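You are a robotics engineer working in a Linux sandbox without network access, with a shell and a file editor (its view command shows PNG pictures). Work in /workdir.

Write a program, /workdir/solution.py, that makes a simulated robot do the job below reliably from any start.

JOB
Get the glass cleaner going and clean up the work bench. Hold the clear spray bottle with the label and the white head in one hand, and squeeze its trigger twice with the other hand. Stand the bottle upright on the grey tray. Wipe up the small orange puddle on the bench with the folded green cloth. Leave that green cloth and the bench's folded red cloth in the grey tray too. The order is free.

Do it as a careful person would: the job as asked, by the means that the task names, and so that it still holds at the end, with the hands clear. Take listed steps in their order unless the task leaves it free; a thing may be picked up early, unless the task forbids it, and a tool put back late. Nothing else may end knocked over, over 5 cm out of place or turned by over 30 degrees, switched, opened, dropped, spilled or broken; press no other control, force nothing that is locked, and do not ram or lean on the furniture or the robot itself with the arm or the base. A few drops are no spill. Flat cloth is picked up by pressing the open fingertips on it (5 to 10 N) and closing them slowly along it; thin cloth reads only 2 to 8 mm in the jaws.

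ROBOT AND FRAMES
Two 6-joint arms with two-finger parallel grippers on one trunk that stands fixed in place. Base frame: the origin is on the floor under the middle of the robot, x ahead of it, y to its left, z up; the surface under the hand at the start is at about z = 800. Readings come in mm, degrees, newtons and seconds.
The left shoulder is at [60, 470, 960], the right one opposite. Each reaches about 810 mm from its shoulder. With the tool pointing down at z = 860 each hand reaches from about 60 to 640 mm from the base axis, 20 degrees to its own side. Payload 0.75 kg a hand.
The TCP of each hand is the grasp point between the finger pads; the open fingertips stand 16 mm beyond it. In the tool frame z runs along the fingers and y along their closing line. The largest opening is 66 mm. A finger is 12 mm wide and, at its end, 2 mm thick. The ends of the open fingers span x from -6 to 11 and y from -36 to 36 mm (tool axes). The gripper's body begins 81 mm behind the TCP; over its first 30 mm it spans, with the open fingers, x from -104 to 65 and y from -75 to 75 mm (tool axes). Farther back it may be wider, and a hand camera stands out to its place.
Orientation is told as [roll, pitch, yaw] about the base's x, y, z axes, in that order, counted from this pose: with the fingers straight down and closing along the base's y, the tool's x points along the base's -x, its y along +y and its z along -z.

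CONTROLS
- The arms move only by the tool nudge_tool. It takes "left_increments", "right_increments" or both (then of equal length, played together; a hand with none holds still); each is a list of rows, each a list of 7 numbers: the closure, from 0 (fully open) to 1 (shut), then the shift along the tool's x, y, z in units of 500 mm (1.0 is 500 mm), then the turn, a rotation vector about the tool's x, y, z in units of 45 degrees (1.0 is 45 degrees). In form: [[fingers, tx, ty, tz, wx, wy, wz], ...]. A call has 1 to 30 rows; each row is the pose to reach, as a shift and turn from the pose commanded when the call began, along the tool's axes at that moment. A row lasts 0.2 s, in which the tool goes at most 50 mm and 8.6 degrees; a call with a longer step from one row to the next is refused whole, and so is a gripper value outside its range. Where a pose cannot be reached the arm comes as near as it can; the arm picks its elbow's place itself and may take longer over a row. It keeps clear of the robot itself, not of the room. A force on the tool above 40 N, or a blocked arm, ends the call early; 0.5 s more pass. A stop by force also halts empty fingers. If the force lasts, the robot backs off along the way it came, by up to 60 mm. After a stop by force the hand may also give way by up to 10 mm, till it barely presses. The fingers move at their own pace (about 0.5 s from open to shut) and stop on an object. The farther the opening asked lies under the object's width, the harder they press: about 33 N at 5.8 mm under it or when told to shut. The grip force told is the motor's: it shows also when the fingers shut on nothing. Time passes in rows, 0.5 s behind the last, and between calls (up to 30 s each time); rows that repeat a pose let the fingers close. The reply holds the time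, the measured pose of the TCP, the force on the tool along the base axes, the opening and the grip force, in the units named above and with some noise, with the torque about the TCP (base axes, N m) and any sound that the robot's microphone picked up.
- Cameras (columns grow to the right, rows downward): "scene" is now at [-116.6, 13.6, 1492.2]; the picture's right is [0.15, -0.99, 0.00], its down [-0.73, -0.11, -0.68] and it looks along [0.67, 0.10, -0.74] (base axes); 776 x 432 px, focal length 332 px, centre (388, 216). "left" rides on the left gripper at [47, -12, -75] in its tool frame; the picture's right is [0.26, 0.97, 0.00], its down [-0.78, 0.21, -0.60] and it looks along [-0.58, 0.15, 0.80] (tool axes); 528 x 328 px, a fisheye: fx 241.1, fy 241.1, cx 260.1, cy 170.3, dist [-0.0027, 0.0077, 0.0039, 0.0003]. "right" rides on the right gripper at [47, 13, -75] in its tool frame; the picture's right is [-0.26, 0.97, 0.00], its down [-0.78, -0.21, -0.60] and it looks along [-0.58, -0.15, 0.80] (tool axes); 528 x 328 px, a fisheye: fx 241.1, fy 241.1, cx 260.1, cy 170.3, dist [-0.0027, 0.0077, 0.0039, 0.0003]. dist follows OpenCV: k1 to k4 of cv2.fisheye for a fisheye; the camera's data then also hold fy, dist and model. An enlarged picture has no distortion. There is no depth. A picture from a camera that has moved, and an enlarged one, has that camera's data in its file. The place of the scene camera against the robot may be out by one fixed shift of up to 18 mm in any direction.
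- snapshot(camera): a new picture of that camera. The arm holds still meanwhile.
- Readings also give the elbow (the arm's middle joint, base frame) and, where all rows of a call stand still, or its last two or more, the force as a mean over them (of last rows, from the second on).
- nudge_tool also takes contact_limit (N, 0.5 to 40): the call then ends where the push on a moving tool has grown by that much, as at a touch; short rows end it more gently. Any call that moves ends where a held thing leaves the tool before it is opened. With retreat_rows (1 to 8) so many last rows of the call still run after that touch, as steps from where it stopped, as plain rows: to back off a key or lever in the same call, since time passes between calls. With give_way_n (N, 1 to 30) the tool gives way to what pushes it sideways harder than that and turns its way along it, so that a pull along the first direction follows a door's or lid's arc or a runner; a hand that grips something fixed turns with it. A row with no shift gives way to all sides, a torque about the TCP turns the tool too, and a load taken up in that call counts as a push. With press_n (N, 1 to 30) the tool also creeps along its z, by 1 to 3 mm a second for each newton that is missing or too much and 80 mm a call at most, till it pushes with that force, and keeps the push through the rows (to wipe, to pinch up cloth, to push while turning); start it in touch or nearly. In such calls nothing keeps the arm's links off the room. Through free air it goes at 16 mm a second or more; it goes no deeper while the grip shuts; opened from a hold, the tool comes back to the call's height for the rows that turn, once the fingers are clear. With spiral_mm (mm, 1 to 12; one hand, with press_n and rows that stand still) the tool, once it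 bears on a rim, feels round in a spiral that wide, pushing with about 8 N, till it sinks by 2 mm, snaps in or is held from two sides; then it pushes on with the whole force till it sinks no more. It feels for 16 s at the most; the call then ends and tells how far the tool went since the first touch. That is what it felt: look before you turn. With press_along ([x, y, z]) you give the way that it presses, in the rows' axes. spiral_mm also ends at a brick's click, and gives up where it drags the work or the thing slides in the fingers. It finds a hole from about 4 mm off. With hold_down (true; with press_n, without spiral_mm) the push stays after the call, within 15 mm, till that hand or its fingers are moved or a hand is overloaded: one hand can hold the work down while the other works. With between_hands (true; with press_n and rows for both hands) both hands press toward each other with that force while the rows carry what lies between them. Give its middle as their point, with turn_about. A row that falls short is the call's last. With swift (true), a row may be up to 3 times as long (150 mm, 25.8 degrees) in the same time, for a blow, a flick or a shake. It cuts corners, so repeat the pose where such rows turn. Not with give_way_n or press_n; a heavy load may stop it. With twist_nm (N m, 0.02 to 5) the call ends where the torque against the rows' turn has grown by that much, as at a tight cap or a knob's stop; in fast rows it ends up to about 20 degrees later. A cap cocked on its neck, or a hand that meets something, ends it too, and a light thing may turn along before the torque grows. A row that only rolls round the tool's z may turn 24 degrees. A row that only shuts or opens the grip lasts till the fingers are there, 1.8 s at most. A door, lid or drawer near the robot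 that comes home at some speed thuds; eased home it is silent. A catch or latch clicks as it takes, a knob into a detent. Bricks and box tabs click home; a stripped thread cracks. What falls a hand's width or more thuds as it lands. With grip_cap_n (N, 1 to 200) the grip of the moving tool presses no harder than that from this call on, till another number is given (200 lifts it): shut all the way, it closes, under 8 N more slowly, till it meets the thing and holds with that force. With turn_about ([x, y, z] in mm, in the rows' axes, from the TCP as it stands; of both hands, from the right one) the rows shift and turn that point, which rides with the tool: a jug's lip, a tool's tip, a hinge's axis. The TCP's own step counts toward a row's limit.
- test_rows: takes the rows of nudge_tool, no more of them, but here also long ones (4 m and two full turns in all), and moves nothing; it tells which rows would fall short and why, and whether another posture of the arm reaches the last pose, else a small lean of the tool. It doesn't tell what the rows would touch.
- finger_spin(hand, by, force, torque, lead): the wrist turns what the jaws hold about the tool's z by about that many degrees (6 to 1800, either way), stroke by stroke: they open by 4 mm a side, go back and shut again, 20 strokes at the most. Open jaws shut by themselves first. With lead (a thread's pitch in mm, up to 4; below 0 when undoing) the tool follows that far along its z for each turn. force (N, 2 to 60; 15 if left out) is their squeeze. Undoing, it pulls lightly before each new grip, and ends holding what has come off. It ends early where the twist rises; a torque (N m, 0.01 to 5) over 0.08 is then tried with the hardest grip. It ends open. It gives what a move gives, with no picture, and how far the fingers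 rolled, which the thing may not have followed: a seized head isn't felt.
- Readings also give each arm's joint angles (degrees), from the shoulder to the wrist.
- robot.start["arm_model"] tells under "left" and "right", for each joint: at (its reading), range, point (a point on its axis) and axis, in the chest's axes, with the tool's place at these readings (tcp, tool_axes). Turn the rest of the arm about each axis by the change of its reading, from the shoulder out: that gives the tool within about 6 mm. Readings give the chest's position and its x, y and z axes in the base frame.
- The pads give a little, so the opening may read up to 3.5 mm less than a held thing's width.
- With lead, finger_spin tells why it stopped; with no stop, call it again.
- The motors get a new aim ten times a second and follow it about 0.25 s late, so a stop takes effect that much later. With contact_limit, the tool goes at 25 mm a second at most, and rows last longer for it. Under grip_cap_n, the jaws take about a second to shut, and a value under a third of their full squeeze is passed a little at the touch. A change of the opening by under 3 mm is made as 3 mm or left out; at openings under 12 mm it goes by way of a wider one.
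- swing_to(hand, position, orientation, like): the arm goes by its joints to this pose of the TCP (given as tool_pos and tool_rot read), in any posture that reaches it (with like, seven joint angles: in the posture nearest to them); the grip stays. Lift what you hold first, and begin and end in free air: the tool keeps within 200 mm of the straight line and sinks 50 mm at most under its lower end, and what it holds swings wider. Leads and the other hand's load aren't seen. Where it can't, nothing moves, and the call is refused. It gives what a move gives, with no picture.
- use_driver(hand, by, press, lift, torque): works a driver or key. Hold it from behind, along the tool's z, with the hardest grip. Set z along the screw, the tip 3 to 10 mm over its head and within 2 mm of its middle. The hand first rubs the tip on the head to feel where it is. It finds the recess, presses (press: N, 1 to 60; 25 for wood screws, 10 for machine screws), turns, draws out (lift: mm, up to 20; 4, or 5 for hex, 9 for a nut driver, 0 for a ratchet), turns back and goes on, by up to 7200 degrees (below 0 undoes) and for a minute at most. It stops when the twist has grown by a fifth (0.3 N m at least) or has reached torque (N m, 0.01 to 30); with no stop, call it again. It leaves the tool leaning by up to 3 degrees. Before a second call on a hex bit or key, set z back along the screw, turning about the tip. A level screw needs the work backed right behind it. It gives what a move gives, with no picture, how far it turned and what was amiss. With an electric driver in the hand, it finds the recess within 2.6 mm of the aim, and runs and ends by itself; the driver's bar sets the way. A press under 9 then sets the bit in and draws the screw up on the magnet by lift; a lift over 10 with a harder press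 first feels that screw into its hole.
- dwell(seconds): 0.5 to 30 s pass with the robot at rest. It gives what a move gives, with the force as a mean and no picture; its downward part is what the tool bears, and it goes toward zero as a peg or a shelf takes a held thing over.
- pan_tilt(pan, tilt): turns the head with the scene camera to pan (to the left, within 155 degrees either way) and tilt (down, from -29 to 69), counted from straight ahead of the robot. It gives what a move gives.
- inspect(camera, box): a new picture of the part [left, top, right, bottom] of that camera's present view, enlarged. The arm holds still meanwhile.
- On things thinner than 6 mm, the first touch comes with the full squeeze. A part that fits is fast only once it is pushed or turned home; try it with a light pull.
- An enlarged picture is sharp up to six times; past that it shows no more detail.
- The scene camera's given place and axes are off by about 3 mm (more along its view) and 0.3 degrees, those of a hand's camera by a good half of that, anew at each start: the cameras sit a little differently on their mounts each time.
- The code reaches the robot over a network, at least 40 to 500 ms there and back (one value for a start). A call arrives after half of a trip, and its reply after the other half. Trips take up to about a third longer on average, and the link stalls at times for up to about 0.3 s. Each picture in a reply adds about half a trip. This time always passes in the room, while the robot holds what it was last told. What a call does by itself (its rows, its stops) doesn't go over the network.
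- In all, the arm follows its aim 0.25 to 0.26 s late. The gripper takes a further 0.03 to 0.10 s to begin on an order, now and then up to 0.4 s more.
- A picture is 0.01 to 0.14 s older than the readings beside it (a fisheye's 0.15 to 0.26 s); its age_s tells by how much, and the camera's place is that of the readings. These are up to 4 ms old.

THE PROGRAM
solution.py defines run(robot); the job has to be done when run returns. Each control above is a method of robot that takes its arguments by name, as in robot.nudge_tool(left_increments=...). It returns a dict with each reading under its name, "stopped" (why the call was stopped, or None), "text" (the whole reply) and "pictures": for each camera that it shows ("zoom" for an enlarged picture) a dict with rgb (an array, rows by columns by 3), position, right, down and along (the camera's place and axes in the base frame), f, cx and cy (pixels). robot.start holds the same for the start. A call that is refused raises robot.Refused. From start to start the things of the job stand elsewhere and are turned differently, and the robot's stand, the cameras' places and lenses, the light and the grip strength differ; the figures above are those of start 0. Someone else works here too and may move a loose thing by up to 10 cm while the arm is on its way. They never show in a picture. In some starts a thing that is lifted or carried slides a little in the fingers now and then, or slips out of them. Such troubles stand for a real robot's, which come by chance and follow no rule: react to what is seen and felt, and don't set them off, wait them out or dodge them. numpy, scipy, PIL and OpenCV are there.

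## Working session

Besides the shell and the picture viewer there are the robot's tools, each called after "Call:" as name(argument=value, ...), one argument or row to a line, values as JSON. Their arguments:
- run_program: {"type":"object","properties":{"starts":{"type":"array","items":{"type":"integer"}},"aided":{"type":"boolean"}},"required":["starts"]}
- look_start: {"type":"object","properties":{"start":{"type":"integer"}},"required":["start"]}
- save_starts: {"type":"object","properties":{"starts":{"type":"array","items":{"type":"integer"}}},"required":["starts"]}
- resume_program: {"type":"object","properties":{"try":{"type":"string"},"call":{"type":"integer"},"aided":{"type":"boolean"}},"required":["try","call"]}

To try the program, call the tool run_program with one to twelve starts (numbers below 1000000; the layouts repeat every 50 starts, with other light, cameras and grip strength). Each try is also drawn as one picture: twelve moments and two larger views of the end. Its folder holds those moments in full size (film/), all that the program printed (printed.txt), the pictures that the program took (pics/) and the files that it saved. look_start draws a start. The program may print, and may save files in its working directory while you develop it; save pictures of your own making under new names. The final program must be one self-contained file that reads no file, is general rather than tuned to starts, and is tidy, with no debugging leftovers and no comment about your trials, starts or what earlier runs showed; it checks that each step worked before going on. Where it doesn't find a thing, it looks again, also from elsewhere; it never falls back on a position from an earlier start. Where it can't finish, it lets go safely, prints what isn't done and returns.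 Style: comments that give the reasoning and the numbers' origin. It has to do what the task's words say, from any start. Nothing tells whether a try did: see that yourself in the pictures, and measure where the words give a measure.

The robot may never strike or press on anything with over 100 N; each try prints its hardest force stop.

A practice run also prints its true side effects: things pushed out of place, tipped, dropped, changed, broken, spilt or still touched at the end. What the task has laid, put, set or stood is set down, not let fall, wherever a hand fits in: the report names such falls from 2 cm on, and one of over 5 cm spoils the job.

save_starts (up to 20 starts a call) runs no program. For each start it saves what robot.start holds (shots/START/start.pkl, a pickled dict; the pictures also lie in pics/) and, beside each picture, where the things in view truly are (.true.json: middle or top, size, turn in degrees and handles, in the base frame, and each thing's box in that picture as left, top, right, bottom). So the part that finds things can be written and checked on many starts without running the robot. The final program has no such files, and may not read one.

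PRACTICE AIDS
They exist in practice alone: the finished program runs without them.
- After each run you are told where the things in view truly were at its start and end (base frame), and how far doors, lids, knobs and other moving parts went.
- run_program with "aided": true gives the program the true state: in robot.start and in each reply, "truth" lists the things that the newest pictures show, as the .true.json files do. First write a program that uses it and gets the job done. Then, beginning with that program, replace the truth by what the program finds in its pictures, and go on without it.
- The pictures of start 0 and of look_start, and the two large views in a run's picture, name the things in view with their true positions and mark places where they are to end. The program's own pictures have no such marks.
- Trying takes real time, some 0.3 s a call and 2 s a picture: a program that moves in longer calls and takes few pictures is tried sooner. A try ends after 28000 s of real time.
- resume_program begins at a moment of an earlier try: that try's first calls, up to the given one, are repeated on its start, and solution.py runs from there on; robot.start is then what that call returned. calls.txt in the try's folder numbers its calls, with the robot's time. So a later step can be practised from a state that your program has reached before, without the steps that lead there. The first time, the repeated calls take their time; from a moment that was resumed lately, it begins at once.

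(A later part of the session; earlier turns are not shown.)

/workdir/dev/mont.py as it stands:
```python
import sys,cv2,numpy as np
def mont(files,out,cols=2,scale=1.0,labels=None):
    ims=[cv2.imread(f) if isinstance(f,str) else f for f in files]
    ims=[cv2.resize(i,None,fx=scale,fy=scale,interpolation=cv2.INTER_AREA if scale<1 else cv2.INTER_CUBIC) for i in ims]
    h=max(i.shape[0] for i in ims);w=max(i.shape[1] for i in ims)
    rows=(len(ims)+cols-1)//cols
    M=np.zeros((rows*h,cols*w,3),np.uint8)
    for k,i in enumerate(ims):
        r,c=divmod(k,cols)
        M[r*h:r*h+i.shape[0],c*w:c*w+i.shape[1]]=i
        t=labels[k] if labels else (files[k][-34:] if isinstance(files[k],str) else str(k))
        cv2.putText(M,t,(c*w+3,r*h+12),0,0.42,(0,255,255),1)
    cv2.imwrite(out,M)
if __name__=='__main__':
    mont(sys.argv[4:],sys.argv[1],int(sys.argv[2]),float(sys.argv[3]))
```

```bash
cd /workdir; mkdir -p src; cat > src/p0_head.py <<'E'
"""Prime the glass cleaner, wipe up the puddle and put bottle and cloths in the tray.

Units are mm, degrees, newtons and seconds; places are in the base frame.
"""
import itertools
from dataclasses import dataclass

import cv2
import numpy as np
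from scipy import ndimage
from scipy.spatial.transform import Rotation

BENCH = 800.0
UP = np.array([0.0, 0.0, 1.0])


class Failed(Exception):
    """A step did not work."""

E
cat > src/p1_geom.py <<'E'

# ------------------------------------------------------------------ geometry

def turn(axes, degrees):
    return Rotation.from_euler(axes, degrees, degrees=True).as_matrix()


def turn_by(vector):
    return Rotation.from_rotvec(vector, degrees=True).as_matrix()


def turn_vector(matrix):
    return Rotation.from_matrix(matrix).as_rotvec(degrees=True)


def wrap(degrees, period=360.0):
    return (degrees + period / 2) % period - period / 2


def bearing(vector):
    return float(np.degrees(np.arctan2(vector[1], vector[0])))


def heading(degrees):
    return np.array([np.cos(np.radians(degrees)), np.sin(np.radians(degrees)), 0.0])


def unit(vector):
    return vector / np.maximum(np.linalg.norm(vector, axis=-1, keepdims=True), 1e-9)


def at_height(point, z):
    return np.array([point[0], point[1], z], float)


def apart(a, b):
    """Distance of two places as seen from above."""
    return float(np.hypot(a[0] - b[0], a[1] - b[1]))


TOOL_DOWN = np.diag([-1.0, 1.0, -1.0])


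def pointing(azimuth, dip):
    """Tool axes for fingers that point toward azimuth, dip below level, and close level."""
    return turn("z", azimuth) @ turn("y", dip - 90) @ TOOL_DOWN


# Link lengths and joint ranges as robot.start["arm_model"] gives them. The upper arm is
# an L of 300 by 60 mm. Joints here: waist, shoulder, elbow, forearm, wrist, roll.
SHOULDERS = {"left": np.array([60.0, 470.0, 960.0]), "right": np.array([60.0, -470.0, 960.0])}
UPPER_ARM = np.array([60.0, 0.0, 300.0])
FOREARM, HAND = 300.0, 200.0
JOINT_LOW = np.array([-175.0, -104.0, 2.0, -175.0, -105.0, -175.0])
JOINT_HIGH = np.array([175.0, 70.0, 178.0, 175.0, 126.0, 175.0])


def arm_points(side, q):
    """Elbow, wrist, TCP and tool axes at the joint angles q."""
    elbow = SHOULDERS[side] + turn("ZY", q[:2]) @ UPPER_ARM
    forearm = turn("ZY", [q[0], q[1] + q[2] - 90])
    wrist = elbow + FOREARM * forearm[:, 0]
    tool = forearm @ turn("XYX", q[3:]) @ turn("y", 90)
    return elbow, wrist, wrist + HAND * tool[:, 2], tool


def joint_angles(side, position, axes, bend):
    """Joint angles for a tool pose with the wrist bent down (bend 1) or up (-1), or None."""
    reach = position - HAND * axes[:, 2] - SHOULDERS[side]
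    span, upper = np.linalg.norm(reach), np.linalg.norm(UPPER_ARM)
    if not 60 < span < upper + FOREARM - 0.5:
        return None

    def corner(near, far):
        return np.degrees(np.arccos((near**2 + span**2 - far**2) / (2 * near * span)))

    rise = np.degrees(np.arcsin(reach[2] / span))
    shoulder = bearing(UPPER_ARM[::2]) - rise - corner(upper, FOREARM)
    slope = corner(FOREARM, upper) - rise
    hand = turn("ZY", [bearing(reach), slope]).T @ axes
    wrist = bend * np.degrees(np.arccos(np.clip(hand[0, 2], -1, 1)))
    twist = bearing([-bend * hand[2, 2], bend * hand[1, 2]])
    rest = turn("XY", [twist, wrist]).T @ hand
    return np.array([bearing(reach), shoulder, 90 + slope - shoulder,
                     twist, wrist, bearing(rest[1:, 1])])


def reaches(side, position, axes, bend):
    """Whether the pose is within the arm's range, with room left for corrections."""
    q = joint_angles(side, position, axes, bend)
    # The arm is straight at an elbow angle of 11; 34 leaves 12 mm of stretch.
    return q is not None and q[2] > 34 and bool(np.all((q > JOINT_LOW + 2) & (q < JOINT_HIGH - 2)))

E
cat > src/p2_motion.py <<'E'

# -------------------------------------------------------------------- motion

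ROW_TIME, ROW_SHIFT, ROW_TURN, MAX_ROWS = 0.2, 48.0, 8.2, 30  # just within nudge_tool's limits
OPEN, SHUT = 0.0, 1.0


class Arm:
    """One arm, moved along straight lines with its joints' friction taken into account.

    A joint rests behind its command by an angle that depends on the way it last turned. At
    the shoulder, which bears the arm, this grows with the reach, to 30 mm at the tool. The
    rows lead each joint by that angle, and every free move refines the estimate.
    """

    def __init__(self, rig, side):
        self.rig, self.side = rig, side
        self.grip = OPEN if self.width > 60 else SHUT
        # Command minus reading after a joint has turned down (row 0) or up (row 1) its
        # scale, as measured on the free arm. The shoulder's is per metre of reach.
        self.leads = np.array([[-0.2, -4.8, -0.55, -0.5, -0.4, -0.35],
                               [0.2, -0.5, 0.45, 0.5, 0.0, 0.35]])
        self.command = (self.position, self.axes)
        self.command_known = False

    @property
    def position(self):
        return np.array(self.rig.readings[self.side + "_tool_pos"], float)

    @property
    def axes(self):
        return turn("xyz", self.rig.readings[self.side + "_tool_rot"]) @ TOOL_DOWN

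    @property
    def width(self):
        return self.rig.readings[self.side + "_width"]

    @property
    def bend(self):
        return 1 if self.rig.readings[self.side + "_joint angles"][5] >= 0 else -1

    def _joints(self, position, axes, near=None):
        """Joint angles in the present posture, or in the one nearest to the angles near."""
        options = [joint_angles(self.side, position, axes, b) for b in (self.bend, -self.bend)]
        if near is None or options[0] is None:
            return options[0]
        return min((near + wrap(q - near) for q in options), key=lambda q: np.abs(q - near).sum())

    def _lead_scale(self, position):
        return np.array([1, apart(position, SHOULDERS[self.side]) / 1000, 1, 1, 1, 1])

    @staticmethod
    def _between(start, end, shift, angle, least=1):
        """Evenly spaced poses after start up to end, at most shift and angle apart."""
        way, spin = end[0] - start[0], turn_vector(start[1].T @ end[1])
        count = int(np.ceil(max(np.linalg.norm(way) / shift, np.linalg.norm(spin) / angle, least)))
        return [(start[0] + way * k / count, start[1] @ turn_by(spin * k / count))
                for k in range(1, count + 1)]

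    def _lead(self, poses):
        """The commands that take the tool through poses, and the way each joint last turns."""
        q = self._joints(self.position, self.axes)
        told = self._joints(*self.command, near=q)
        lead = np.zeros(6) if q is None or told is None else told - q
        mark, ways, commands = q, np.zeros(6), []
        for position, axes in poses:
            angles = self._joints(position, axes, near=q)
            if angles is None or mark is None:
                commands.append((position, axes))
                continue
            q = angles
            turning = np.abs(q - mark) > 0.12  # about 1 mm at the tool
            ways = np.where(turning, np.sign(q - mark), ways)
            mark = np.where(turning, q, mark)
            usual = np.where(ways > 0, self.leads[1], self.leads[0]) * self._lead_scale(position)
            lead = np.where(ways != 0, usual, lead)
            commands.append(arm_points(self.side, q + lead)[2:])
        return commands, ways

    def _learn(self, ways, before):
        """After a free move: refine the leads, or find the command again if it was lost."""
        q = self._joints(self.position, self.axes, near=before)
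        told = self._joints(*self.command, near=q)
        if before is None or q is None or told is None:
            return
        scale, rows = self._lead_scale(self.position), (ways > 0).astype(int)
        usual = self.leads[rows, range(6)]
        moved = (q - before) * ways > 0.6
        if not self.command_known:
            self.command = arm_points(self.side, np.where(ways != 0, q + usual * scale, told))[2:]
            self.command_known = bool(moved[1])
        elif moved[1]:
            # Only the shoulder's lead differs enough between arms and loads to matter.
            seen = np.clip((told - q)[1] / scale[1], -8.0, 1.5)
            self.leads[rows[1], 1] += 0.6 * (seen - usual[1])

    def _play(self, commands, grip=None, **options):
        """Send commanded poses as rows. Returns why the robot stopped them, or None."""
        poses = []
        for pose in commands:
            poses += self._between(poses[-1] if poses else self.command, pose, ROW_SHIFT, ROW_TURN)
        grips = np.linspace(self.grip, self.grip if grip is None else grip, len(poses) + 1)[1:]
        for first in range(0, len(poses), MAX_ROWS):
            origin, axes = self.command
            part = list(zip(grips, poses))[first:first + MAX_ROWS]
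            rows = [np.r_[g, axes.T @ (p - origin) / 500, turn_vector(axes.T @ a) / 45].tolist()
                    for g, (p, a) in part]
            reply = self.rig.call("nudge_tool", **{self.side + "_increments": rows}, **options)
            self.grip, self.command = part[-1]
            if reply["stopped"]:
                self.command, self.command_known = (self.position, self.axes), False
                return reply["stopped"]
        return None

    def follow(self, waypoints, speed=200.0, grip=None):
        """Go through (position, axes) waypoints. Returns why the robot stopped, or None."""
        poses = [(self.position, self.axes)]
        for waypoint in waypoints:
            poses += self._between(poses[-1], waypoint, speed * ROW_TIME, min(7.0, speed / 16))
        before = self._joints(*poses[0])
        commands, ways = self._lead(poses[1:])
        stopped = self._play(commands, grip)
        if not stopped:
            self._learn(ways, before)
        return stopped

    def move(self, position, axes=None, speed=200.0, within=None, grip=None):
        """Go straight to a pose; with within, correct until the tool is that near to it."""
        goal = (np.array(position, float), self.axes if axes is None else axes)
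        for _ in range(3):
            stopped = self.follow([goal], speed, grip)
            if stopped or within is None or np.linalg.norm(self.position - goal[0]) <= within:
                break
        return stopped

    def swing(self, position, axes, bend):
        """Go to a pose by the joints, which also changes the way the wrist is bent."""
        q = joint_angles(self.side, position, axes, bend)
        if q is None:
            raise Failed(f"the {self.side} arm cannot reach {np.round(position)}")
        # The robot counts a fixed third joint, and the left arm's rolls the other way round.
        mirror = 1 if self.side == "right" else -1
        like = np.insert(q * [mirror, 1, 1, mirror, 1, mirror], 2, 0.0)
        angles = Rotation.from_matrix(axes @ TOOL_DOWN).as_euler("xyz", degrees=True)
        reply = self.rig.call("swing_to", hand=self.side, position=position.tolist(),
                              orientation=angles.tolist(), like=like.tolist())
        self.command_known = not reply["stopped"]
        self.command = (position, axes) if self.command_known else (self.position, self.axes)
        if reply["stopped"]:
            raise Failed(reply["stopped"])

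    def set_grip(self, grip, rows=1):
        return self._play([self.command] * rows, grip)

    def press(self, force, shifts=(), rows=1, speed=100.0, grip=None):
        """Bear down with force, for so many rows or while sliding through level shifts."""
        origin, axes = self.command
        poses = [self.command] * rows
        for shift in shifts:
            poses += self._between(poses[-1], (origin + shift, axes), speed * ROW_TIME, ROW_TURN)
        stopped = self._play(poses, grip, press_n=force, press_along=(-axes.T @ UP).tolist())
        # The command has crept by an untold amount; the arm gives about 1 mm to a newton.
        self.command, self.command_known = (self.position - force * UP, axes), False
        return stopped


class Rig:
    """The robot with its latest readings."""

    def __init__(self, robot):
        self.robot = robot
        self.readings = dict(robot.start)
        self.sounds = []
        self.left, self.right = Arm(self, "left"), Arm(self, "right")

    def call(self, control, **arguments):
        try:
            reply = getattr(self.robot, control)(**arguments)
        except self.robot.Refused as refusal:
            raise Failed(f"{control} was refused: {refusal}") from None
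        self.readings.update(reply)
        if reply.get("heard"):
            self.sounds.append(reply["heard"])
        return reply

    def picture(self, camera):
        return Camera(self.call("snapshot", camera=camera)["pictures"][camera])

    def close_up(self, overview, points):
        """An enlarged scene picture that takes in the given points."""
        pixels = overview.project(np.array(points))
        size = np.array(overview.rgb.shape[1::-1])
        low = np.clip(pixels.min(0), 0, size - 20)
        high = np.clip(pixels.max(0), low + 20, size)
        box = [int(v) for v in (*low, *high)]
        return Camera(self.call("inspect", camera="scene", box=box)["pictures"]["zoom"])

E
cat > src/p3_camera.py <<'E'

# ------------------------------------------------------------------- cameras

class Camera:
    """A picture with the geometry of the camera that took it."""

    def __init__(self, data):
        self.rgb = np.ascontiguousarray(data["rgb"], np.uint8)
        self.position = np.array(data["position"], float)
        self.axes = np.array([data["right"], data["down"], data["along"]], float).T
        self.focal = float(data["f"])
        self.centre = np.array([data["cx"], data["cy"]], float)
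        self.fisheye = data.get("dist") if data.get("model") == "fisheye" else None

    def project(self, points):
        local = (points - self.position) @ self.axes
        if self.fisheye is None:
            return self.centre + self.focal * local[..., :2] / np.maximum(local[..., 2:], 1.0)
        angle = np.arctan2(np.linalg.norm(local[..., :2], axis=-1), local[..., 2])
        radius = angle * np.polyval([*self.fisheye[::-1], 1.0], angle**2)
        return self.centre + self.focal * radius[..., None] * unit(local[..., :2])

    def on_level(self, pixels, z):
        """Where the sight lines through pixels (of a picture without distortion) meet level z."""
        slope = (np.asarray(pixels, float) - self.centre) / self.focal
        rays = slope @ self.axes[:, :2].T + self.axes[:, 2]
        return self.position + rays * (z - self.position[2]) / np.minimum(rays[..., 2:], -1e-6)

    def colours(self, points):
        """The picture's colour at a grid of points; black outside the picture."""
        return cv2.remap(self.rgb, self.project(points).astype(np.float32), None, cv2.INTER_LINEAR)

    def facing(self, point, scale, size):
        """The picture redrawn upright and undistorted about point, scale pixels to the mm there."""
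        along = unit(point - self.position)
        right = unit(np.cross(along, UP))
        down = np.cross(along, right)
        x, y = np.meshgrid(*(np.arange(n) - n // 2 for n in size))
        grid = point + (x[..., None] * right + y[..., None] * down) / scale
        return Camera({"rgb": self.colours(grid), "position": self.position, "right": right,
                       "down": down, "along": along, "cx": size[0] // 2, "cy": size[1] // 2,
                       "f": scale * np.linalg.norm(point - self.position)})

E
cat > dev/harness.py <<'E'

import time as _time, pickle as _pickle
np.set_printoptions(suppress=True,precision=1,linewidth=200)
class Logged:
    def __init__(s,robot):
        s._r=robot; s.start=robot.start; s.Refused=robot.Refused; s.log=[]; s.f=open('dev.txt','w'); s.t0=_time.time(); s.truth=robot.start.get('truth',[])
    def say(s,*a):
        print(*a,file=s.f,flush=True)
    def true(s,name,near=None):
        T=[t for t in s.truth if t['name']==name]
        if near is not None: T.sort(key=lambda t:apart(t['centre'],near))
        return T[0] if T else None
    def __getattr__(s,name):
        def f(**k):
            t=_time.time()
            try: r=getattr(s._r,name)(**k)
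            except s.Refused as e:
                s.say('  REFUSED',name,e); s.log.append((len(s.log)+1,name,k,{})); raise
            d={a:b for a,b in r.items() if a not in('pictures','text')}; d['real']=_time.time()-t
            s.truth=r.get('truth',s.truth)
            s.log.append((len(s.log)+1,name,k,d)); _pickle.dump(s.log,open('log.pkl','wb'))
            extra={a:b for a,b in r.items() if a not in s.start and not any(w in a for w in ('allow','taken','times;','mean force','stopped in','stops so'))}
            if r.get('heard'): extra['heard']=r['heard']
            o=f"  #{len(s.log)} {name[:7]} {k.get('camera','')} t{r.get('time_s','')} r{d['real']:.0f}"
            for h in ('left','right'):
                if h+'_increments' in k or k.get('hand')==h:
                    o+=f" {h[0].upper()}{len(k.get(h+'_increments',[]))}{'p' if 'press_n' in k else ''} {r[h+'_tool_pos']} {[round(v) for v in r[h+'_tool_rot']]} F{[round(v) for v in r[h+'_ft_force']]} w{r[h+'_width']}"
            s.say(o,r['stopped'] or '',extra or '')
            return r
        return f
E
cat > dev/e3.py <<'E'
def run(robot):
    L=Logged(robot);rig=Rig(L);l,r=rig.left,rig.right
    var=int(round(l.position[0]*10))%2
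    T=L.true('tray');tc=np.array(T['centre'])
    l.move([280,470,1080],pointing(0,90));r.move([300,-400,1080],pointing(0,90))
    rig.call('pan_tilt',pan=5,tilt=50);ov=rig.picture('scene')
    y0=L.true('labelled spray bottle')['centre'][1]
    def zoom(p,h=150): rig.close_up(ov,[p+np.array(d)*h for d in ([1,1,0],[-1,-1,0],[1,-1,0],[-1,1,0])])
    def cloth(p):
        t=L.true('cleaning cloth',p);L.say('   cloth',{k:t[k] for k in ('centre','corners','top_z','lies_open')});return np.array(t['centre'])
    def dipfor(a,p,az):
        for dip in range(90,20,-5):
            if all(reaches(a.side,at_height(p,z),pointing(az,dip),1) for z in (815,950)): return dip
    def pinch(a,c,az):
        dip=dipfor(a,c,az);L.say('pinch',a.side,c,az,dip);R=pointing(az,dip);p=c-16*R[:,2]
        a.follow([(at_height(p,1060),R),(at_height(p,845),R)]);L.say('  wanted',at_height(p,845));rig.picture(a.side)
        a.press(7,rows=7);a.press(7,rows=6,grip=SHUT);zoom(c,110);cloth(c);return R
    c=cloth([504,y0-150]);pud=np.array([343,y0-99,800.])
    R=pinch(r,c,0)
    p=r.position;d=pud-p;d[2]=0
    r.press(5,[d+[0,-40,0],d+[-30,-40,0]],speed=120);zoom(pud);cloth(pud)
    r.press(5,[np.array(x,float) for x in ([30,70,0],[30,-120,0])],speed=120);zoom(pud);cloth(pud)
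    rel=np.array([320,-60. if y0<0 else y0-100,0]);d=rel-r.position;d[2]=0
    r.press(5,[d],speed=120)
    r.set_grip(OPEN,3);r.follow([(at_height(r.position,1000),R),(np.array([300,-400,1080.]),pointing(0,90))]);zoom(pud);cloth(pud)
    for k,(c,az) in enumerate((([320,rel[1]],-90),([569,y0+119],-30))):
        c=cloth(c);R=pinch(l,c,az)
        tg=tc+([45,30,0] if k==0 else [-40,30,0]);R2=pointing(-90,90)
        l.follow([(at_height(l.position,945),R),(at_height(tg,945),R2)],150);zoom(tc);cloth(tg)
        if var:
            s=np.array([-1 if k==0 else 1,0,0.])*(35 if k==0 else 22)
            l.follow([(at_height(tg-s,905 if k==0 else 875),R2),(at_height(tg+s,845),R2)],80)
        else: l.move(at_height(tg,850),R2,80)
        zoom(tc);cloth(tg)
        l.set_grip(.4,2);l.follow([(at_height(l.position,1000),R2),(np.array([280,470,1080.]),pointing(-45,90))]);l.set_grip(OPEN);zoom(tc);cloth(tg);zoom(pud);rig.picture('scene')
    print('var',var,'real',_time.time()-L.t0,l.leads[:,1],r.leads[:,1])
E
cat src/p[0-3]*.py dev/harness.py dev/e3.py > solution.py; python3 - <<'E'
from solution import *
for side in SHOULDERS:
  for b in (1,-1):
    R=pointing(60 if side=='right' else -10,15);q=joint_angles(side,np.array([480,0,880.]),R,b);e,w,p,R2=arm_points(side,q);print(q,p,np.abs(R-R2).max())
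E
```

```text
[ -62.2   47.    82.1  102.7   51.5 -128.3] [480.  -0. 880.] 2.220446049250313e-16
[-62.2  47.   82.1 -77.3 -51.5  51.7] [480.  -0. 880.] 2.220446049250313e-16
[  43.1   40.    97.1  150.7   35.  -159.8] [480.   0. 880.] 2.7755575615628914e-16
[ 43.1  40.   97.1 -29.3 -35.   20.2] [480.   0. 880.] 1.942890293094024e-16
```

Call:
run_program(
  starts=[0,1,2,4,7],
  aided=true,
)

```text
start 0: the program crashed; ended at 28 s after 17 calls; force stops 0; side effects: none; picture: runs/005_start0/film.png
truly, at the start (base frame, mm): labelled spray bottle middle [480.0, 0.0, 882.0], turned -90.0 degrees; labelled spray trigger middle [480.0, 25.0, 974.0], turned to -0.0 degrees (shut 0.0, open 22.0); tray middle [367.0, 265.0, 808.0], turned -100.0 degrees; cleaning cloth middle [504.0, -153.0, 809.0], its own corners [[445.0, -54.0, 802.0], [444.0, -70.0, 807.0], [429.0, -69.0, 810.0], [454.0, -58.0, 816.0]], 29% lying open; cleaning cloth middle [569.0, 119.0, 806.0], its own corners [[516.0, 191.0, 802.0], [512.0, 180.0, 802.0], [512.0, 182.0, 806.0], [521.0, 189.0, 807.0]], 27% lying open; labelled spray head middle [480.0, 6.0, 906.0], turned -90.0 degrees; worn scouring pad middle [640.0, -735.0, 805.0]; cleaning cloth middle [642.0, -512.0, 802.0], its own corners [[482.0, -368.0, 801.0], [497.0, -650.0, 801.0], [784.0, -646.0, 804.0], [770.0, -364.0, 801.0]], 100% lying open; top right drawer middle [440.0, -585.0, 667.0], slid to 0.0 (shut 0.0, open 400.0)
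truly, at the end (base frame, mm): labelled spray bottle middle [480.0, 0.0, 882.0], turned -90.0 degrees; labelled spray trigger middle [480.0, 25.0, 974.0], turned to -0.0 degrees (shut 0.0, open 22.0); tray middle [367.0, 265.0, 808.0], turned -100.0 degrees; cleaning cloth middle [504.0, -153.0, 809.0], its own corners [[445.0, -54.0, 802.0], [444.0, -70.0, 807.0], [429.0, -69.0, 810.0], [454.0, -58.0, 816.0]], 29% lying open; cleaning cloth middle [569.0, 119.0, 806.0], its own corners [[516.0, 191.0, 802.0], [512.0, 180.0, 802.0], [512.0, 182.0, 806.0], [521.0, 189.0, 807.0]], 27% lying open; labelled spray head middle [480.0, 6.0, 906.0], turned -90.0 degrees
truly, parts that move: labelled spray trigger turns from 0 (shut) to 22 (open) degrees: -0 at the start, -0 to -0 on the way, -0 at the end; top right drawer slides from 0 (shut) to 400 (open) mm: 0 at the start, 0 to 0 on the way, 0 at the end; hand wash bottle pump slides from 0 (shut) to 13 (open) mm: -0 at the start, -0 to -0 on the way, -0 at the end
Traceback (most recent call last):
  File "solution.py", line 409, in run
    c=cloth(c);R=pinch(l,c,az)
                 ~~~~~^^^^^^^^
  File "solution.py", line 397, in pinch
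    dip=dipfor(a,c,az);L.say('pinch',a.side,c,az,dip);R=pointing(az,dip);p=c-16*R[:,2]
                                                        ~~~~~~~~^^^^^^^^
  File "solution.py", line 65, in pointing
    return turn("z", azimuth) @ turn("y", dip - 90) @ TOOL_DOWN
                                          ~~~~^~~~
TypeError: unsupported operand type(s) for -: 'NoneType' and 'int'

start 1: the program ran to its end; ended at 74 s after 47 calls; force stops 0; side effects: none; picture: runs/005_start1/film.png
truly, at the start (base frame, mm): labelled spray bottle middle [480.0, -50.0, 882.0], turned -90.0 degrees; labelled spray trigger middle [480.0, -25.0, 974.0], turned to -0.0 degrees (shut 0.0, open 22.0); tray middle [347.0, 148.0, 808.0], turned -94.0 degrees; cleaning cloth middle [504.0, -203.0, 809.0], its own corners [[445.0, -104.0, 802.0], [444.0, -120.0, 807.0], [429.0, -119.0, 810.0], [454.0, -108.0, 816.0]], 29% lying open; cleaning cloth middle [569.0, 69.0, 806.0], its own corners [[516.0, 141.0, 802.0], [512.0, 130.0, 802.0], [512.0, 132.0, 806.0], [521.0, 139.0, 807.0]], 27% lying open; labelled spray head middle [480.0, -44.0, 906.0], turned -90.0 degrees; top left drawer middle [440.0, 335.0, 667.0], slid to 0.0 (shut 0.0, open 400.0)
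truly, at the end (base frame, mm): labelled spray bottle middle [480.0, -50.0, 882.0], turned -90.0 degrees; labelled spray trigger middle [480.0, -25.0, 974.0], turned to -0.0 degrees (shut 0.0, open 22.0); tray middle [347.0, 148.0, 808.0], turned -94.0 degrees; cleaning cloth middle [314.0, -67.0, 811.0], its own corners [[254.0, 23.0, 802.0], [254.0, 8.0, 807.0], [239.0, 14.0, 810.0], [270.0, 25.0, 812.0]], 27% lying open; cleaning cloth middle [569.0, 69.0, 806.0], its own corners [[516.0, 141.0, 802.0], [512.0, 130.0, 802.0], [512.0, 132.0, 806.0], [521.0, 139.0, 807.0]], 27% lying open; labelled spray head middle [480.0, -44.0, 906.0], turned -90.0 degrees
truly, parts that move: labelled spray trigger turns from 0 (shut) to 22 (open) degrees: -0 at the start, -0 to -0 on the way, -0 at the end; top left drawer slides from 0 (shut) to 400 (open) mm: 0 at the start, 0 to 0 on the way, 0 at the end; hand wash bottle pump slides from 0 (shut) to 13 (open) mm: -0 at the start, -0 to -0 on the way, -0 at the end; right cupboard door turns from 0 (shut) to 95 (open) degrees: 0 at the start, 0 to 0 on the way, 0 at the end; left cupboard door turns from 0 (shut) to 95 (open) degrees: 0 at the start, 0 to 0 on the way, 0 at the end; top right drawer slides from 0 (shut) to 400 (open) mm: 0 at the start, 0 to 0 on the way, 0 at the end
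var 0 real 220.5694239139557 [-5.   0.5] [-4.8 -0. ]

start 2: the program ran to its end; ended at 66 s after 47 calls; force stops 0; side effects: bench spray tipped; picture: runs/005_start2/film.png
truly, at the start (base frame, mm): labelled spray bottle middle [480.0, 100.0, 882.0], turned -90.0 degrees; labelled spray trigger middle [480.0, 125.0, 974.0], turned to -0.0 degrees (shut 0.0, open 22.0); tray middle [358.0, 259.0, 808.0], turned 178.0 degrees; cleaning cloth middle [504.0, -53.0, 809.0], its own corners [[445.0, 46.0, 802.0], [444.0, 30.0, 807.0], [429.0, 31.0, 810.0], [454.0, 42.0, 816.0]], 29% lying open; cleaning cloth middle [569.0, 219.0, 806.0], its own corners [[516.0, 291.0, 802.0], [512.0, 280.0, 802.0], [512.0, 282.0, 806.0], [521.0, 289.0, 807.0]], 27% lying open; labelled spray head middle [480.0, 106.0, 906.0], turned -90.0 degrees
truly, at the end (base frame, mm): labelled spray bottle middle [425.0, 197.0, 833.0], turned -166.0 degrees; labelled spray trigger middle [428.0, 291.0, 819.0], turned to -0.0 degrees (shut 0.0, open 22.0); tray middle [358.0, 259.0, 808.0], turned 178.0 degrees; cleaning cloth middle [504.0, -53.0, 809.0], its own corners [[445.0, 46.0, 802.0], [444.0, 30.0, 807.0], [429.0, 31.0, 810.0], [454.0, 42.0, 816.0]], 29% lying open; cleaning cloth middle [569.0, 219.0, 806.0], its own corners [[516.0, 291.0, 802.0], [512.0, 280.0, 802.0], [512.0, 282.0, 806.0], [521.0, 289.0, 807.0]], 27% lying open; labelled spray head middle [425.0, 222.0, 829.0], turned -166.0 degrees; top left drawer middle [440.0, 485.0, 667.0], slid to 0.0 (shut 0.0, open 400.0); cleaning cloth middle [642.0, -412.0, 802.0], its own corners [[482.0, -268.0, 801.0], [497.0, -550.0, 801.0], [784.0, -546.0, 804.0], [770.0, -264.0, 801.0]],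 100% lying open
truly, parts that move: labelled spray trigger turns from 0 (shut) to 22 (open) degrees: -0 at the start, -0 to -0 on the way, -0 at the end; top left drawer slides from 0 (shut) to 400 (open) mm: 0 at the start, 0 to 0 on the way, 0 at the end; top right drawer slides from 0 (shut) to 400 (open) mm: 0 at the start, 0 to 0 on the way, 0 at the end; hand wash bottle pump slides from 0 (shut) to 13 (open) mm: -0 at the start, -0 to -0 on the way, -0 at the end; left cupboard door turns from 0 (shut) to 95 (open) degrees: 0 at the start, 0 to 0 on the way, 0 at the end
var 1 real 69.67894268035889 [-2.4  0.7] [-4.8 -0.5]

start 4: the program ran to its end; ended at 69 s after 47 calls; force stops 0; side effects: none; picture: runs/005_start4/film.png
truly, at the start (base frame, mm): labelled spray bottle middle [480.0, -50.0, 882.0], turned -90.0 degrees; labelled spray trigger middle [480.0, -25.0, 974.0], turned to -0.0 degrees (shut 0.0, open 22.0); tray middle [338.0, 163.0, 808.0], turned 94.0 degrees; cleaning cloth middle [504.0, -203.0, 809.0], its own corners [[445.0, -104.0, 802.0], [444.0, -120.0, 807.0], [429.0, -119.0, 810.0], [454.0, -108.0, 816.0]], 29% lying open; cleaning cloth middle [569.0, 69.0, 806.0], its own corners [[516.0, 141.0, 802.0], [512.0, 130.0, 802.0], [512.0, 132.0, 806.0], [521.0, 139.0, 807.0]], 27% lying open; labelled spray head middle [480.0, -44.0, 906.0], turned -90.0 degrees; top left drawer middle [440.0, 335.0, 667.0], slid to 0.0 (shut 0.0, open 400.0)
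truly, at the end (base frame, mm): labelled spray bottle middle [480.0, -50.0, 882.0], turned -90.0 degrees; labelled spray trigger middle [480.0, -25.0, 974.0], turned to -0.0 degrees (shut 0.0, open 22.0); tray middle [338.0, 163.0, 808.0], turned 94.0 degrees; cleaning cloth middle [318.0, -75.0, 810.0], its own corners [[254.0, 15.0, 802.0], [255.0, -1.0, 807.0], [240.0, 5.0, 810.0], [265.0, 18.0, 815.0]], 28% lying open; cleaning cloth middle [569.0, 69.0, 806.0], its own corners [[516.0, 141.0, 802.0], [512.0, 130.0, 802.0], [512.0, 132.0, 806.0], [521.0, 139.0, 807.0]], 27% lying open; labelled spray head middle [480.0, -44.0, 906.0], turned -90.0 degrees
truly, parts that move: labelled spray trigger turns from 0 (shut) to 22 (open) degrees: -0 at the start, -0 to -0 on the way, -0 at the end; top left drawer slides from 0 (shut) to 400 (open) mm: 0 at the start, 0 to 0 on the way, 0 at the end; hand wash bottle pump slides from 0 (shut) to 13 (open) mm: -0 at the start, -0 to -0 on the way, -0 at the end; right cupboard door turns from 0 (shut) to 95 (open) degrees: 0 at the start, 0 to 0 on the way, 0 at the end; left cupboard door turns from 0 (shut) to 95 (open) degrees: 0 at the start, 0 to 0 on the way, 0 at the end; top right drawer slides from 0 (shut) to 400 (open) mm: 0 at the start, 0 to 0 on the way, 0 at the end
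var 1 real 211.72759532928467 [-4.   0.6] [-4.8  0.4]

start 7: the program crashed; ended at 31 s after 17 calls; force stops 0; side effects: none; picture: runs/005_start7/film.png
truly, at the start (base frame, mm): labelled spray bottle middle [480.0, 50.0, 882.0], turned -90.0 degrees; labelled spray trigger middle [480.0, 75.0, 974.0], turned to -0.0 degrees (shut 0.0, open 22.0); tray middle [373.0, 246.0, 808.0], turned -92.0 degrees; cleaning cloth middle [504.0, -103.0, 809.0], its own corners [[445.0, -4.0, 802.0], [444.0, -20.0, 807.0], [429.0, -19.0, 810.0], [454.0, -8.0, 816.0]], 29% lying open; cleaning cloth middle [569.0, 169.0, 806.0], its own corners [[516.0, 241.0, 802.0], [512.0, 230.0, 802.0], [512.0, 232.0, 806.0], [521.0, 239.0, 807.0]], 27% lying open; labelled spray head middle [480.0, 56.0, 906.0], turned -90.0 degrees
truly, at the end (base frame, mm): labelled spray bottle middle [480.0, 50.0, 882.0], turned -90.0 degrees; tray middle [373.0, 246.0, 808.0], turned -92.0 degrees; cleaning cloth middle [504.0, -103.0, 809.0], its own corners [[445.0, -4.0, 802.0], [444.0, -20.0, 807.0], [429.0, -19.0, 810.0], [454.0, -8.0, 816.0]], 29% lying open; cleaning cloth middle [569.0, 169.0, 806.0], its own corners [[516.0, 241.0, 802.0], [512.0, 230.0, 802.0], [512.0, 232.0, 806.0], [521.0, 239.0, 807.0]], 27% lying open; cleaning cloth middle [642.0, -462.0, 802.0], its own corners [[482.0, -318.0, 801.0], [497.0, -600.0, 801.0], [784.0, -596.0, 804.0], [770.0, -314.0, 801.0]], 100% lying open; top left drawer middle [440.0, 435.0, 667.0], slid to 0.0 (shut 0.0, open 400.0)
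truly, parts that move: labelled spray trigger turns from 0 (shut) to 22 (open) degrees: -0 at the start, -0 to -0 on the way, -0 at the end; top left drawer slides from 0 (shut) to 400 (open) mm: 0 at the start, 0 to 0 on the way, 0 at the end; hand wash bottle pump slides from 0 (shut) to 13 (open) mm: -0 at the start, -0 to -0 on the way, -0 at the end
Traceback (most recent call last):
  File "solution.py", line 409, in run
    c=cloth(c);R=pinch(l,c,az)
                 ~~~~~^^^^^^^^
  File "solution.py", line 397, in pinch
    dip=dipfor(a,c,az);L.say('pinch',a.side,c,az,dip);R=pointing(az,dip);p=c-16*R[:,2]
                                                        ~~~~~~~~^^^^^^^^
  File "solution.py", line 65, in pointing
    return turn("z", azimuth) @ turn("y", dip - 90) @ TOOL_DOWN
                                          ~~~~^~~~
TypeError: unsupported operand type(s) for -: 'NoneType' and 'int'
```

```bash
cd /workdir; cut -c1-230 runs/005_start1/dev.txt | grep -v -e inspect -e snapsho
```

```text
  #1 nudge_t  t2.9 r2 L10 [278.7, 474.3, 1081.4] [0, 0, 0] F[2, 0, -7] w66.0  
  #2 nudge_t  t4.8 r1 R6 [300.8, -401.3, 1081.4] [0, -1, 0] F[11, 4, 4] w66.0  
  #3 pan_til  t6.0 r1  
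   cloth {'centre': [504.0, -203.0, 809.0], 'corners': [[566.0, -294.0, 805.0], [561.0, -104.0, 802.0], [429.0, -119.0, 810.0], [447.0, -299.0, 820.0]], 'top_z': 829.0, 'lies_open': 0.29}
pinch right [ 504. -203.  809.] 0 90
  #5 nudge_t  t10.1 r3 R15 [500.3, -201.3, 845.8] [0, 0, 0] F[4, 2, 6] w66.0  
  wanted [ 504. -203.  845.]
  #7 nudge_t  t12.5 r6 R7p [500.7, -200.5, 827.0] [0, 0, 0] F[3, 1, 9] w65.7  
  #8 nudge_t  t15.7 r30 R6p [502.4, -198.8, 825.8] [0, -1, 0] F[3, 2, 12] w14.9  
   cloth {'centre': [503.0, -196.0, 813.0], 'corners': [[554.0, -275.0, 805.0], [552.0, -115.0, 802.0], [433.0, -141.0, 810.0], [439.0, -263.0, 820.0]], 'top_z': 844.0, 'lies_open': 0.21}
  #10 nudge_t  t18.8 r33 R10p [318.9, -188.9, 825.6] [1, -1, -1] F[13, 8, 11] w14.9  
   cloth {'centre': [318.0, -181.0, 813.0], 'corners': [[369.0, -259.0, 805.0], [369.0, -103.0, 802.0], [250.0, -124.0, 809.0], [254.0, -249.0, 820.0]], 'top_z': 844.0, 'lies_open': 0.2}
  #12 nudge_t  t22.4 r30 R13p [344.3, -302.1, 825.5] [1, -1, 0] F[9, 11, 13] w14.9  
   cloth {'centre': [346.0, -300.0, 813.0], 'corners': [[396.0, -379.0, 805.0], [392.0, -218.0, 802.0], [277.0, -243.0, 810.0], [280.0, -365.0, 821.0]], 'top_z': 844.0, 'lies_open': 0.2}
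  #14 nudge_t  t25.9 r36 R12p [319.6, -71.9, 826.0] [0, 0, 0] F[-7, -15, 10] w14.9  
  #15 nudge_t  t27.6 r16 R3 [318.1, -68.5, 825.9] [0, 0, 0] F[-2, -5, 10] w65.4  
  #16 nudge_t  t31.4 r11 R15 [297.5, -395.8, 1078.3] [1, 1, 0] F[12, 4, 4] w65.7  
   cloth {'centre': [314.0, -67.0, 811.0], 'corners': [[371.0, -161.0, 805.0], [367.0, 23.0, 802.0], [239.0, 14.0, 810.0], [253.0, -156.0, 821.0]], 'top_z': 830.0, 'lies_open': 0.27}
   cloth {'centre': [314.0, -67.0, 811.0], 'corners': [[371.0, -161.0, 805.0], [367.0, 23.0, 802.0], [239.0, 14.0, 810.0], [253.0, -156.0, 821.0]], 'top_z': 830.0, 'lies_open': 0.27}
pinch left [314. -67. 811.] -90 80
  #18 nudge_t  t35.2 r3 L21 [312.0, -24.9, 1066.9] [-1, -10, -82] F[-6, 12, -4] w66.0  {'left hand out of reach, approached as far as the arm can': 'row 13 (row 13: the arm is stretched; short by 6.0 mm and 1.0 degrees)'}
  wanted [314.  -64.2 845. ]
  #20 nudge_t  t36.8 r1 L7p [314.0, -29.5, 1041.5] [-1, -8, -83] F[5, -8, -2] w66.0  {'left hand out of reach, approached as far as the arm can': 'row 3 (row 3: joint 3 at its end (1 is at the shoulder); short by 0.0 mm and 0.0 de
  #21 nudge_t  t38.9 r2 L6p [313.6, -30.2, 1032.7] [-1, -8, -83] F[15, -28, 10] w0.0  
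   cloth {'centre': [314.0, -67.0, 811.0], 'corners': [[371.0, -161.0, 805.0], [367.0, 23.0, 802.0], [239.0, 14.0, 810.0], [253.0, -156.0, 821.0]], 'top_z': 830.0, 'lies_open': 0.27}
  #23 nudge_t  t42.1 r3 L11 [361.0, 190.7, 976.4] [0, 0, -83] F[11, -11, 1] w0.0  
   cloth {'centre': [569.0, 69.0, 806.0], 'corners': [[642.0, 122.0, 803.0], [516.0, 141.0, 802.0], [499.0, 20.0, 818.0], [621.0, 0.0, 801.0]], 'top_z': 827.0, 'lies_open': 0.27}
  #25 nudge_t  t45.0 r2 L9 [390.4, 176.6, 846.2] [-1, 0, -90] F[-1, 3, 4] w0.0  
   cloth {'centre': [569.0, 69.0, 806.0], 'corners': [[642.0, 122.0, 803.0], [516.0, 141.0, 802.0], [499.0, 20.0, 818.0], [621.0, 0.0, 801.0]], 'top_z': 827.0, 'lies_open': 0.27}
  #27 nudge_t  t46.6 r1 L2 [389.6, 177.1, 844.1] [-1, 0, -90] F[-6, 5, 3] w40.0  
  #28 nudge_t  t50.2 r3 L14 [279.6, 467.7, 1079.0] [0, 0, -45] F[11, -1, 4] w40.0  
  #29 nudge_t  t51.3 r1 L1 [278.4, 468.8, 1079.3] [0, 0, -45] F[8, -1, 3] w66.0  
   cloth {'centre': [569.0, 69.0, 806.0], 'corners': [[642.0, 122.0, 803.0], [516.0, 141.0, 802.0], [499.0, 20.0, 818.0], [621.0, 0.0, 801.0]], 'top_z': 827.0, 'lies_open': 0.27}
   cloth {'centre': [569.0, 69.0, 806.0], 'corners': [[642.0, 122.0, 803.0], [516.0, 141.0, 802.0], [499.0, 20.0, 818.0], [621.0, 0.0, 801.0]], 'top_z': 827.0, 'lies_open': 0.27}
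pinch left [569.  69. 806.] -30 65
  #33 nudge_t  t55.9 r3 L20 [546.6, 96.0, 1059.4] [0, -23, -30] F[-7, 6, -1] w66.0  {'left hand out of reach, approached as far as the arm can': 'row 13 (row 13: the arm is stretched; short by 28.0 mm and 1.0 degrees)'}
  wanted [563.1  72.4 845. ]
  #35 nudge_t  t57.5 r1 L7p [549.7, 93.4, 1028.4] [0, -21, -31] F[24, -18, 6] w66.0  {'left hand out of reach, approached as far as the arm can': 'row 3 (row 3: joint 3 at its end (1 is at the shoulder); short by 0.0 mm and 0.0 de
  #36 nudge_t  t59.6 r2 L6p [549.4, 93.2, 1025.8] [0, -21, -30] F[22, -17, 7] w0.0  
   cloth {'centre': [569.0, 69.0, 806.0], 'corners': [[642.0, 122.0, 803.0], [516.0, 141.0, 802.0], [499.0, 20.0, 818.0], [621.0, 0.0, 801.0]], 'top_z': 827.0, 'lies_open': 0.27}
  #38 nudge_t  t63.3 r3 L13 [305.6, 180.1, 981.5] [-1, 0, -91] F[10, -12, 0] w0.0  
   cloth {'centre': [314.0, -67.0, 811.0], 'corners': [[371.0, -161.0, 805.0], [367.0, 23.0, 802.0], [239.0, 14.0, 810.0], [253.0, -156.0, 821.0]], 'top_z': 830.0, 'lies_open': 0.27}
  #40 nudge_t  t66.1 r2 L9 [303.7, 178.2, 850.7] [0, 0, -90] F[3, 0, 6] w0.0  
   cloth {'centre': [314.0, -67.0, 811.0], 'corners': [[371.0, -161.0, 805.0], [367.0, 23.0, 802.0], [239.0, 14.0, 810.0], [253.0, -156.0, 821.0]], 'top_z': 830.0, 'lies_open': 0.27}
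  #42 nudge_t  t68.0 r1 L2 [302.9, 178.7, 848.2] [0, 0, -90] F[4, -3, 4] w40.0  
  #43 nudge_t  t71.3 r2 L13 [279.6, 471.2, 1078.8] [0, 0, -45] F[2, -1, -7] w40.0  
  #44 nudge_t  t72.4 r1 L1 [279.3, 472.7, 1079.6] [0, 0, -45] F[1, -2, -7] w66.0  
   cloth {'centre': [314.0, -67.0, 811.0], 'corners': [[371.0, -161.0, 805.0], [367.0, 23.0, 802.0], [239.0, 14.0, 810.0], [253.0, -156.0, 821.0]], 'top_z': 830.0, 'lies_open': 0.27}
```

```bash
cd /workdir; python3 dev/mont.py tmp/a.png 4 0.6 $(ls runs/005_start1/pics/*zoom.png | head -4) $(ls runs/005_start4/pics/*zoom.png | head -4)
```

```text
(no output)
```

View /workdir/tmp/a.png

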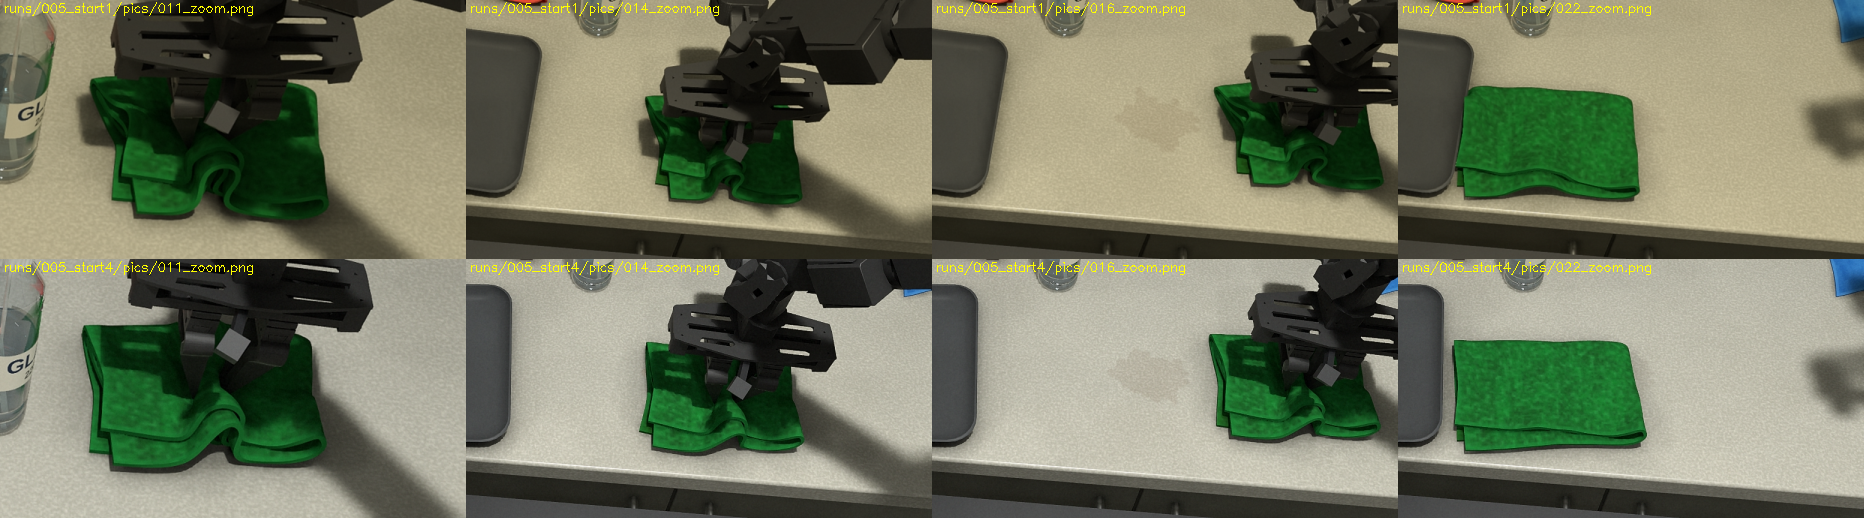

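```bash
cd /workdir; python3 - <<'E'
s=open('src/p2_motion.py').read()
s=s.replace('''            if reply["stopped"]:
                self.command, self.command_known = (self.position, self.axes), False
                return reply["stopped"]
        return None''','''            stopped = reply["stopped"] or next((k for k in reply if "out of reach" in k), None)
            if stopped:
                self.command, self.command_known = (self.position, self.axes), False
                return stopped
        return None''')
open('src/p2_motion.py','w').write(s)
s=open('src/p1_geom.py').read()
s+='''
# The open gripper as balls (x, y, z, radius) in the tool frame, after its given outline.
HAND_BALLS = np.array(
    [(0, s * y, z, r) for s in (-1, 1) for y, z, r in ((35, 8, 8), (44, -28, 16), (52, -62, 24))]
    + [(0, y, -93, 30) for y in (-54, -27, 0, 27, 54)]                  # the fingers' rail
    + [(47, 0, -78, 24), (-45, 0, -105, 28), (-80, 0, -106, 33)]        # camera and bracket
    + [(0, 0, z, 35) for z in (-135, -170, -200)], float)               # wrist motors


def arm_balls(side, position, axes):
    """Gripper and forearm at a tool pose, as balls (x, y, z, radius) in the base frame."""
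    balls = np.c_[position + HAND_BALLS[:, :3] @ axes.T, HAND_BALLS[:, 3]]
    q = joint_angles(side, position, axes, 1)
    if q is None:
        return balls
    elbow, wrist = arm_points(side, q)[:2]
    return np.r_[balls, np.c_[np.linspace(wrist, elbow, 8), np.full(8, 38.0)]]


def gap(balls, others):
    """The least distance between two sets of balls."""
    if not len(balls) or not len(others):
        return np.inf
    between = np.linalg.norm(balls[:, None, :3] - others[None, :, :3], axis=2)
    return float((between - balls[:, None, 3] - others[None, :, 3]).min())

'''
open('src/p1_geom.py','w').write(s)
E
cat > dev/e3.py <<'E'
def run(robot):
    L=Logged(robot);rig=Rig(L);l,r=rig.left,rig.right
    var=int(round(l.position[0]*10))%2
    T=L.true('tray');tc=np.array(T['centre'])
    l.move([280,470,1080],pointing(0,90));r.move([300,-400,1080],pointing(0,90))
    rig.call('pan_tilt',pan=5,tilt=50);ov=rig.picture('scene')
    y0=L.true('labelled spray bottle')['centre'][1]
    # side view of the head
    R=pointing(-10,36);l.swing(np.array([310,y0,975.])-R@[47,-12,-75],R,1);c=rig.picture('left')
    for z,h in ((975,65),(900,160)):
        u,v=c.project(np.array([480,y0+5,z]));rig.call('inspect',camera='left',box=[int(u-h),int(max(0,v-h)),int(u+h),int(min(328,v+h))])
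    l.swing(np.array([280,470,1080.]),pointing(0,90),1)
    def zoom(p,h=150): rig.close_up(ov,[p+np.array(d)*h for d in ([1,1,0],[-1,-1,0],[1,-1,0],[-1,1,0])])
    def cloth(p):
        t=L.true('cleaning cloth',p);L.say('   cloth',{k:t[k] for k in ('centre','corners','top_z','lies_open')});return np.array(t['centre'])
    def dipfor(a,p,az):
        for dip in range(90,20,-5):
            if all(reaches(a.side,at_height(p,z),pointing(az,dip),1) for z in (815,945)): return dip
    def pinch(a,c,az):
        while not dipfor(a,c,az) or dipfor(a,c,az)<55: az+=10*np.sign(bearing(c-SHOULDERS[a.side])-az)
        dip=dipfor(a,c,az);L.say('pinch',a.side,c,az,dip);R=pointing(az,dip);p=c-16*R[:,2]
        a.follow([(at_height(p+(a.position-p)*.3,960),R),(at_height(p,900),R),(at_height(p,843),R)]);L.say('  wanted',at_height(p,843));rig.picture(a.side)
        a.press(7,rows=6);a.press(7,rows=4,grip=SHUT);zoom(c,110);cloth(c);return R
    c=cloth([504,y0-150]);pud=np.array([343,y0-99,800.])
    R=pinch(r,c,0)
    p=r.position;d=pud-p;d[2]=0
    r.press(5,[d+[0,-40,0],d+[0,30,0],d+[0,-150,0]],speed=200);zoom(pud,90);cloth(pud)
    for i in range(2 if var else 0):
        r.press(8,[np.array(x,float) for x in ([20,190,0],[0,100,0],[-20,190,0],[0,0,0])],speed=200);zoom(pud,90);cloth(pud)
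    rel=np.array([320,-70. if y0<0 else y0-100,0]);d=rel-r.position;d[2]=0
    r.press(5,[d],speed=200)
    r.set_grip(OPEN,1);r.follow([(at_height(r.position,920),R),(np.array([300,-400,1080.]),pointing(0,90))]);zoom(pud);cloth(pud)
    for k,(c,az) in enumerate((([320,rel[1]],-90 if var else -10),([569,y0+119],-35))):
        c=cloth(c);R=pinch(l,c,az)
        tg=tc+([45,30,0] if k==0 else [-40,30,0]);R2=pointing(-90,90)
        l.follow([(at_height(l.position,935),R),(at_height(tg,935),R2)],200);zoom(tc);cloth(tg)
        if var:
            s=np.array([-1 if k==0 else 1,0,0.])*22
            l.follow([(at_height(tg-s,875),R2),(at_height(tg+s,845),R2)],120)
        else: l.move(at_height(tg,845),R2,120)
        zoom(tc);cloth(tg)
        l.set_grip(OPEN,1);l.follow([(at_height(l.position,960),R2),(np.array([280,470,1080.]),pointing(-45,90))]);zoom(tc);cloth(tg);rig.picture('scene')
    zoom(pud,90)
    print('var',var,'real',_time.time()-L.t0,l.leads[:,1],r.leads[:,1])
E
cat src/p[0-3]*.py dev/harness.py dev/e3.py > solution.py
```

```text
(no output)
```

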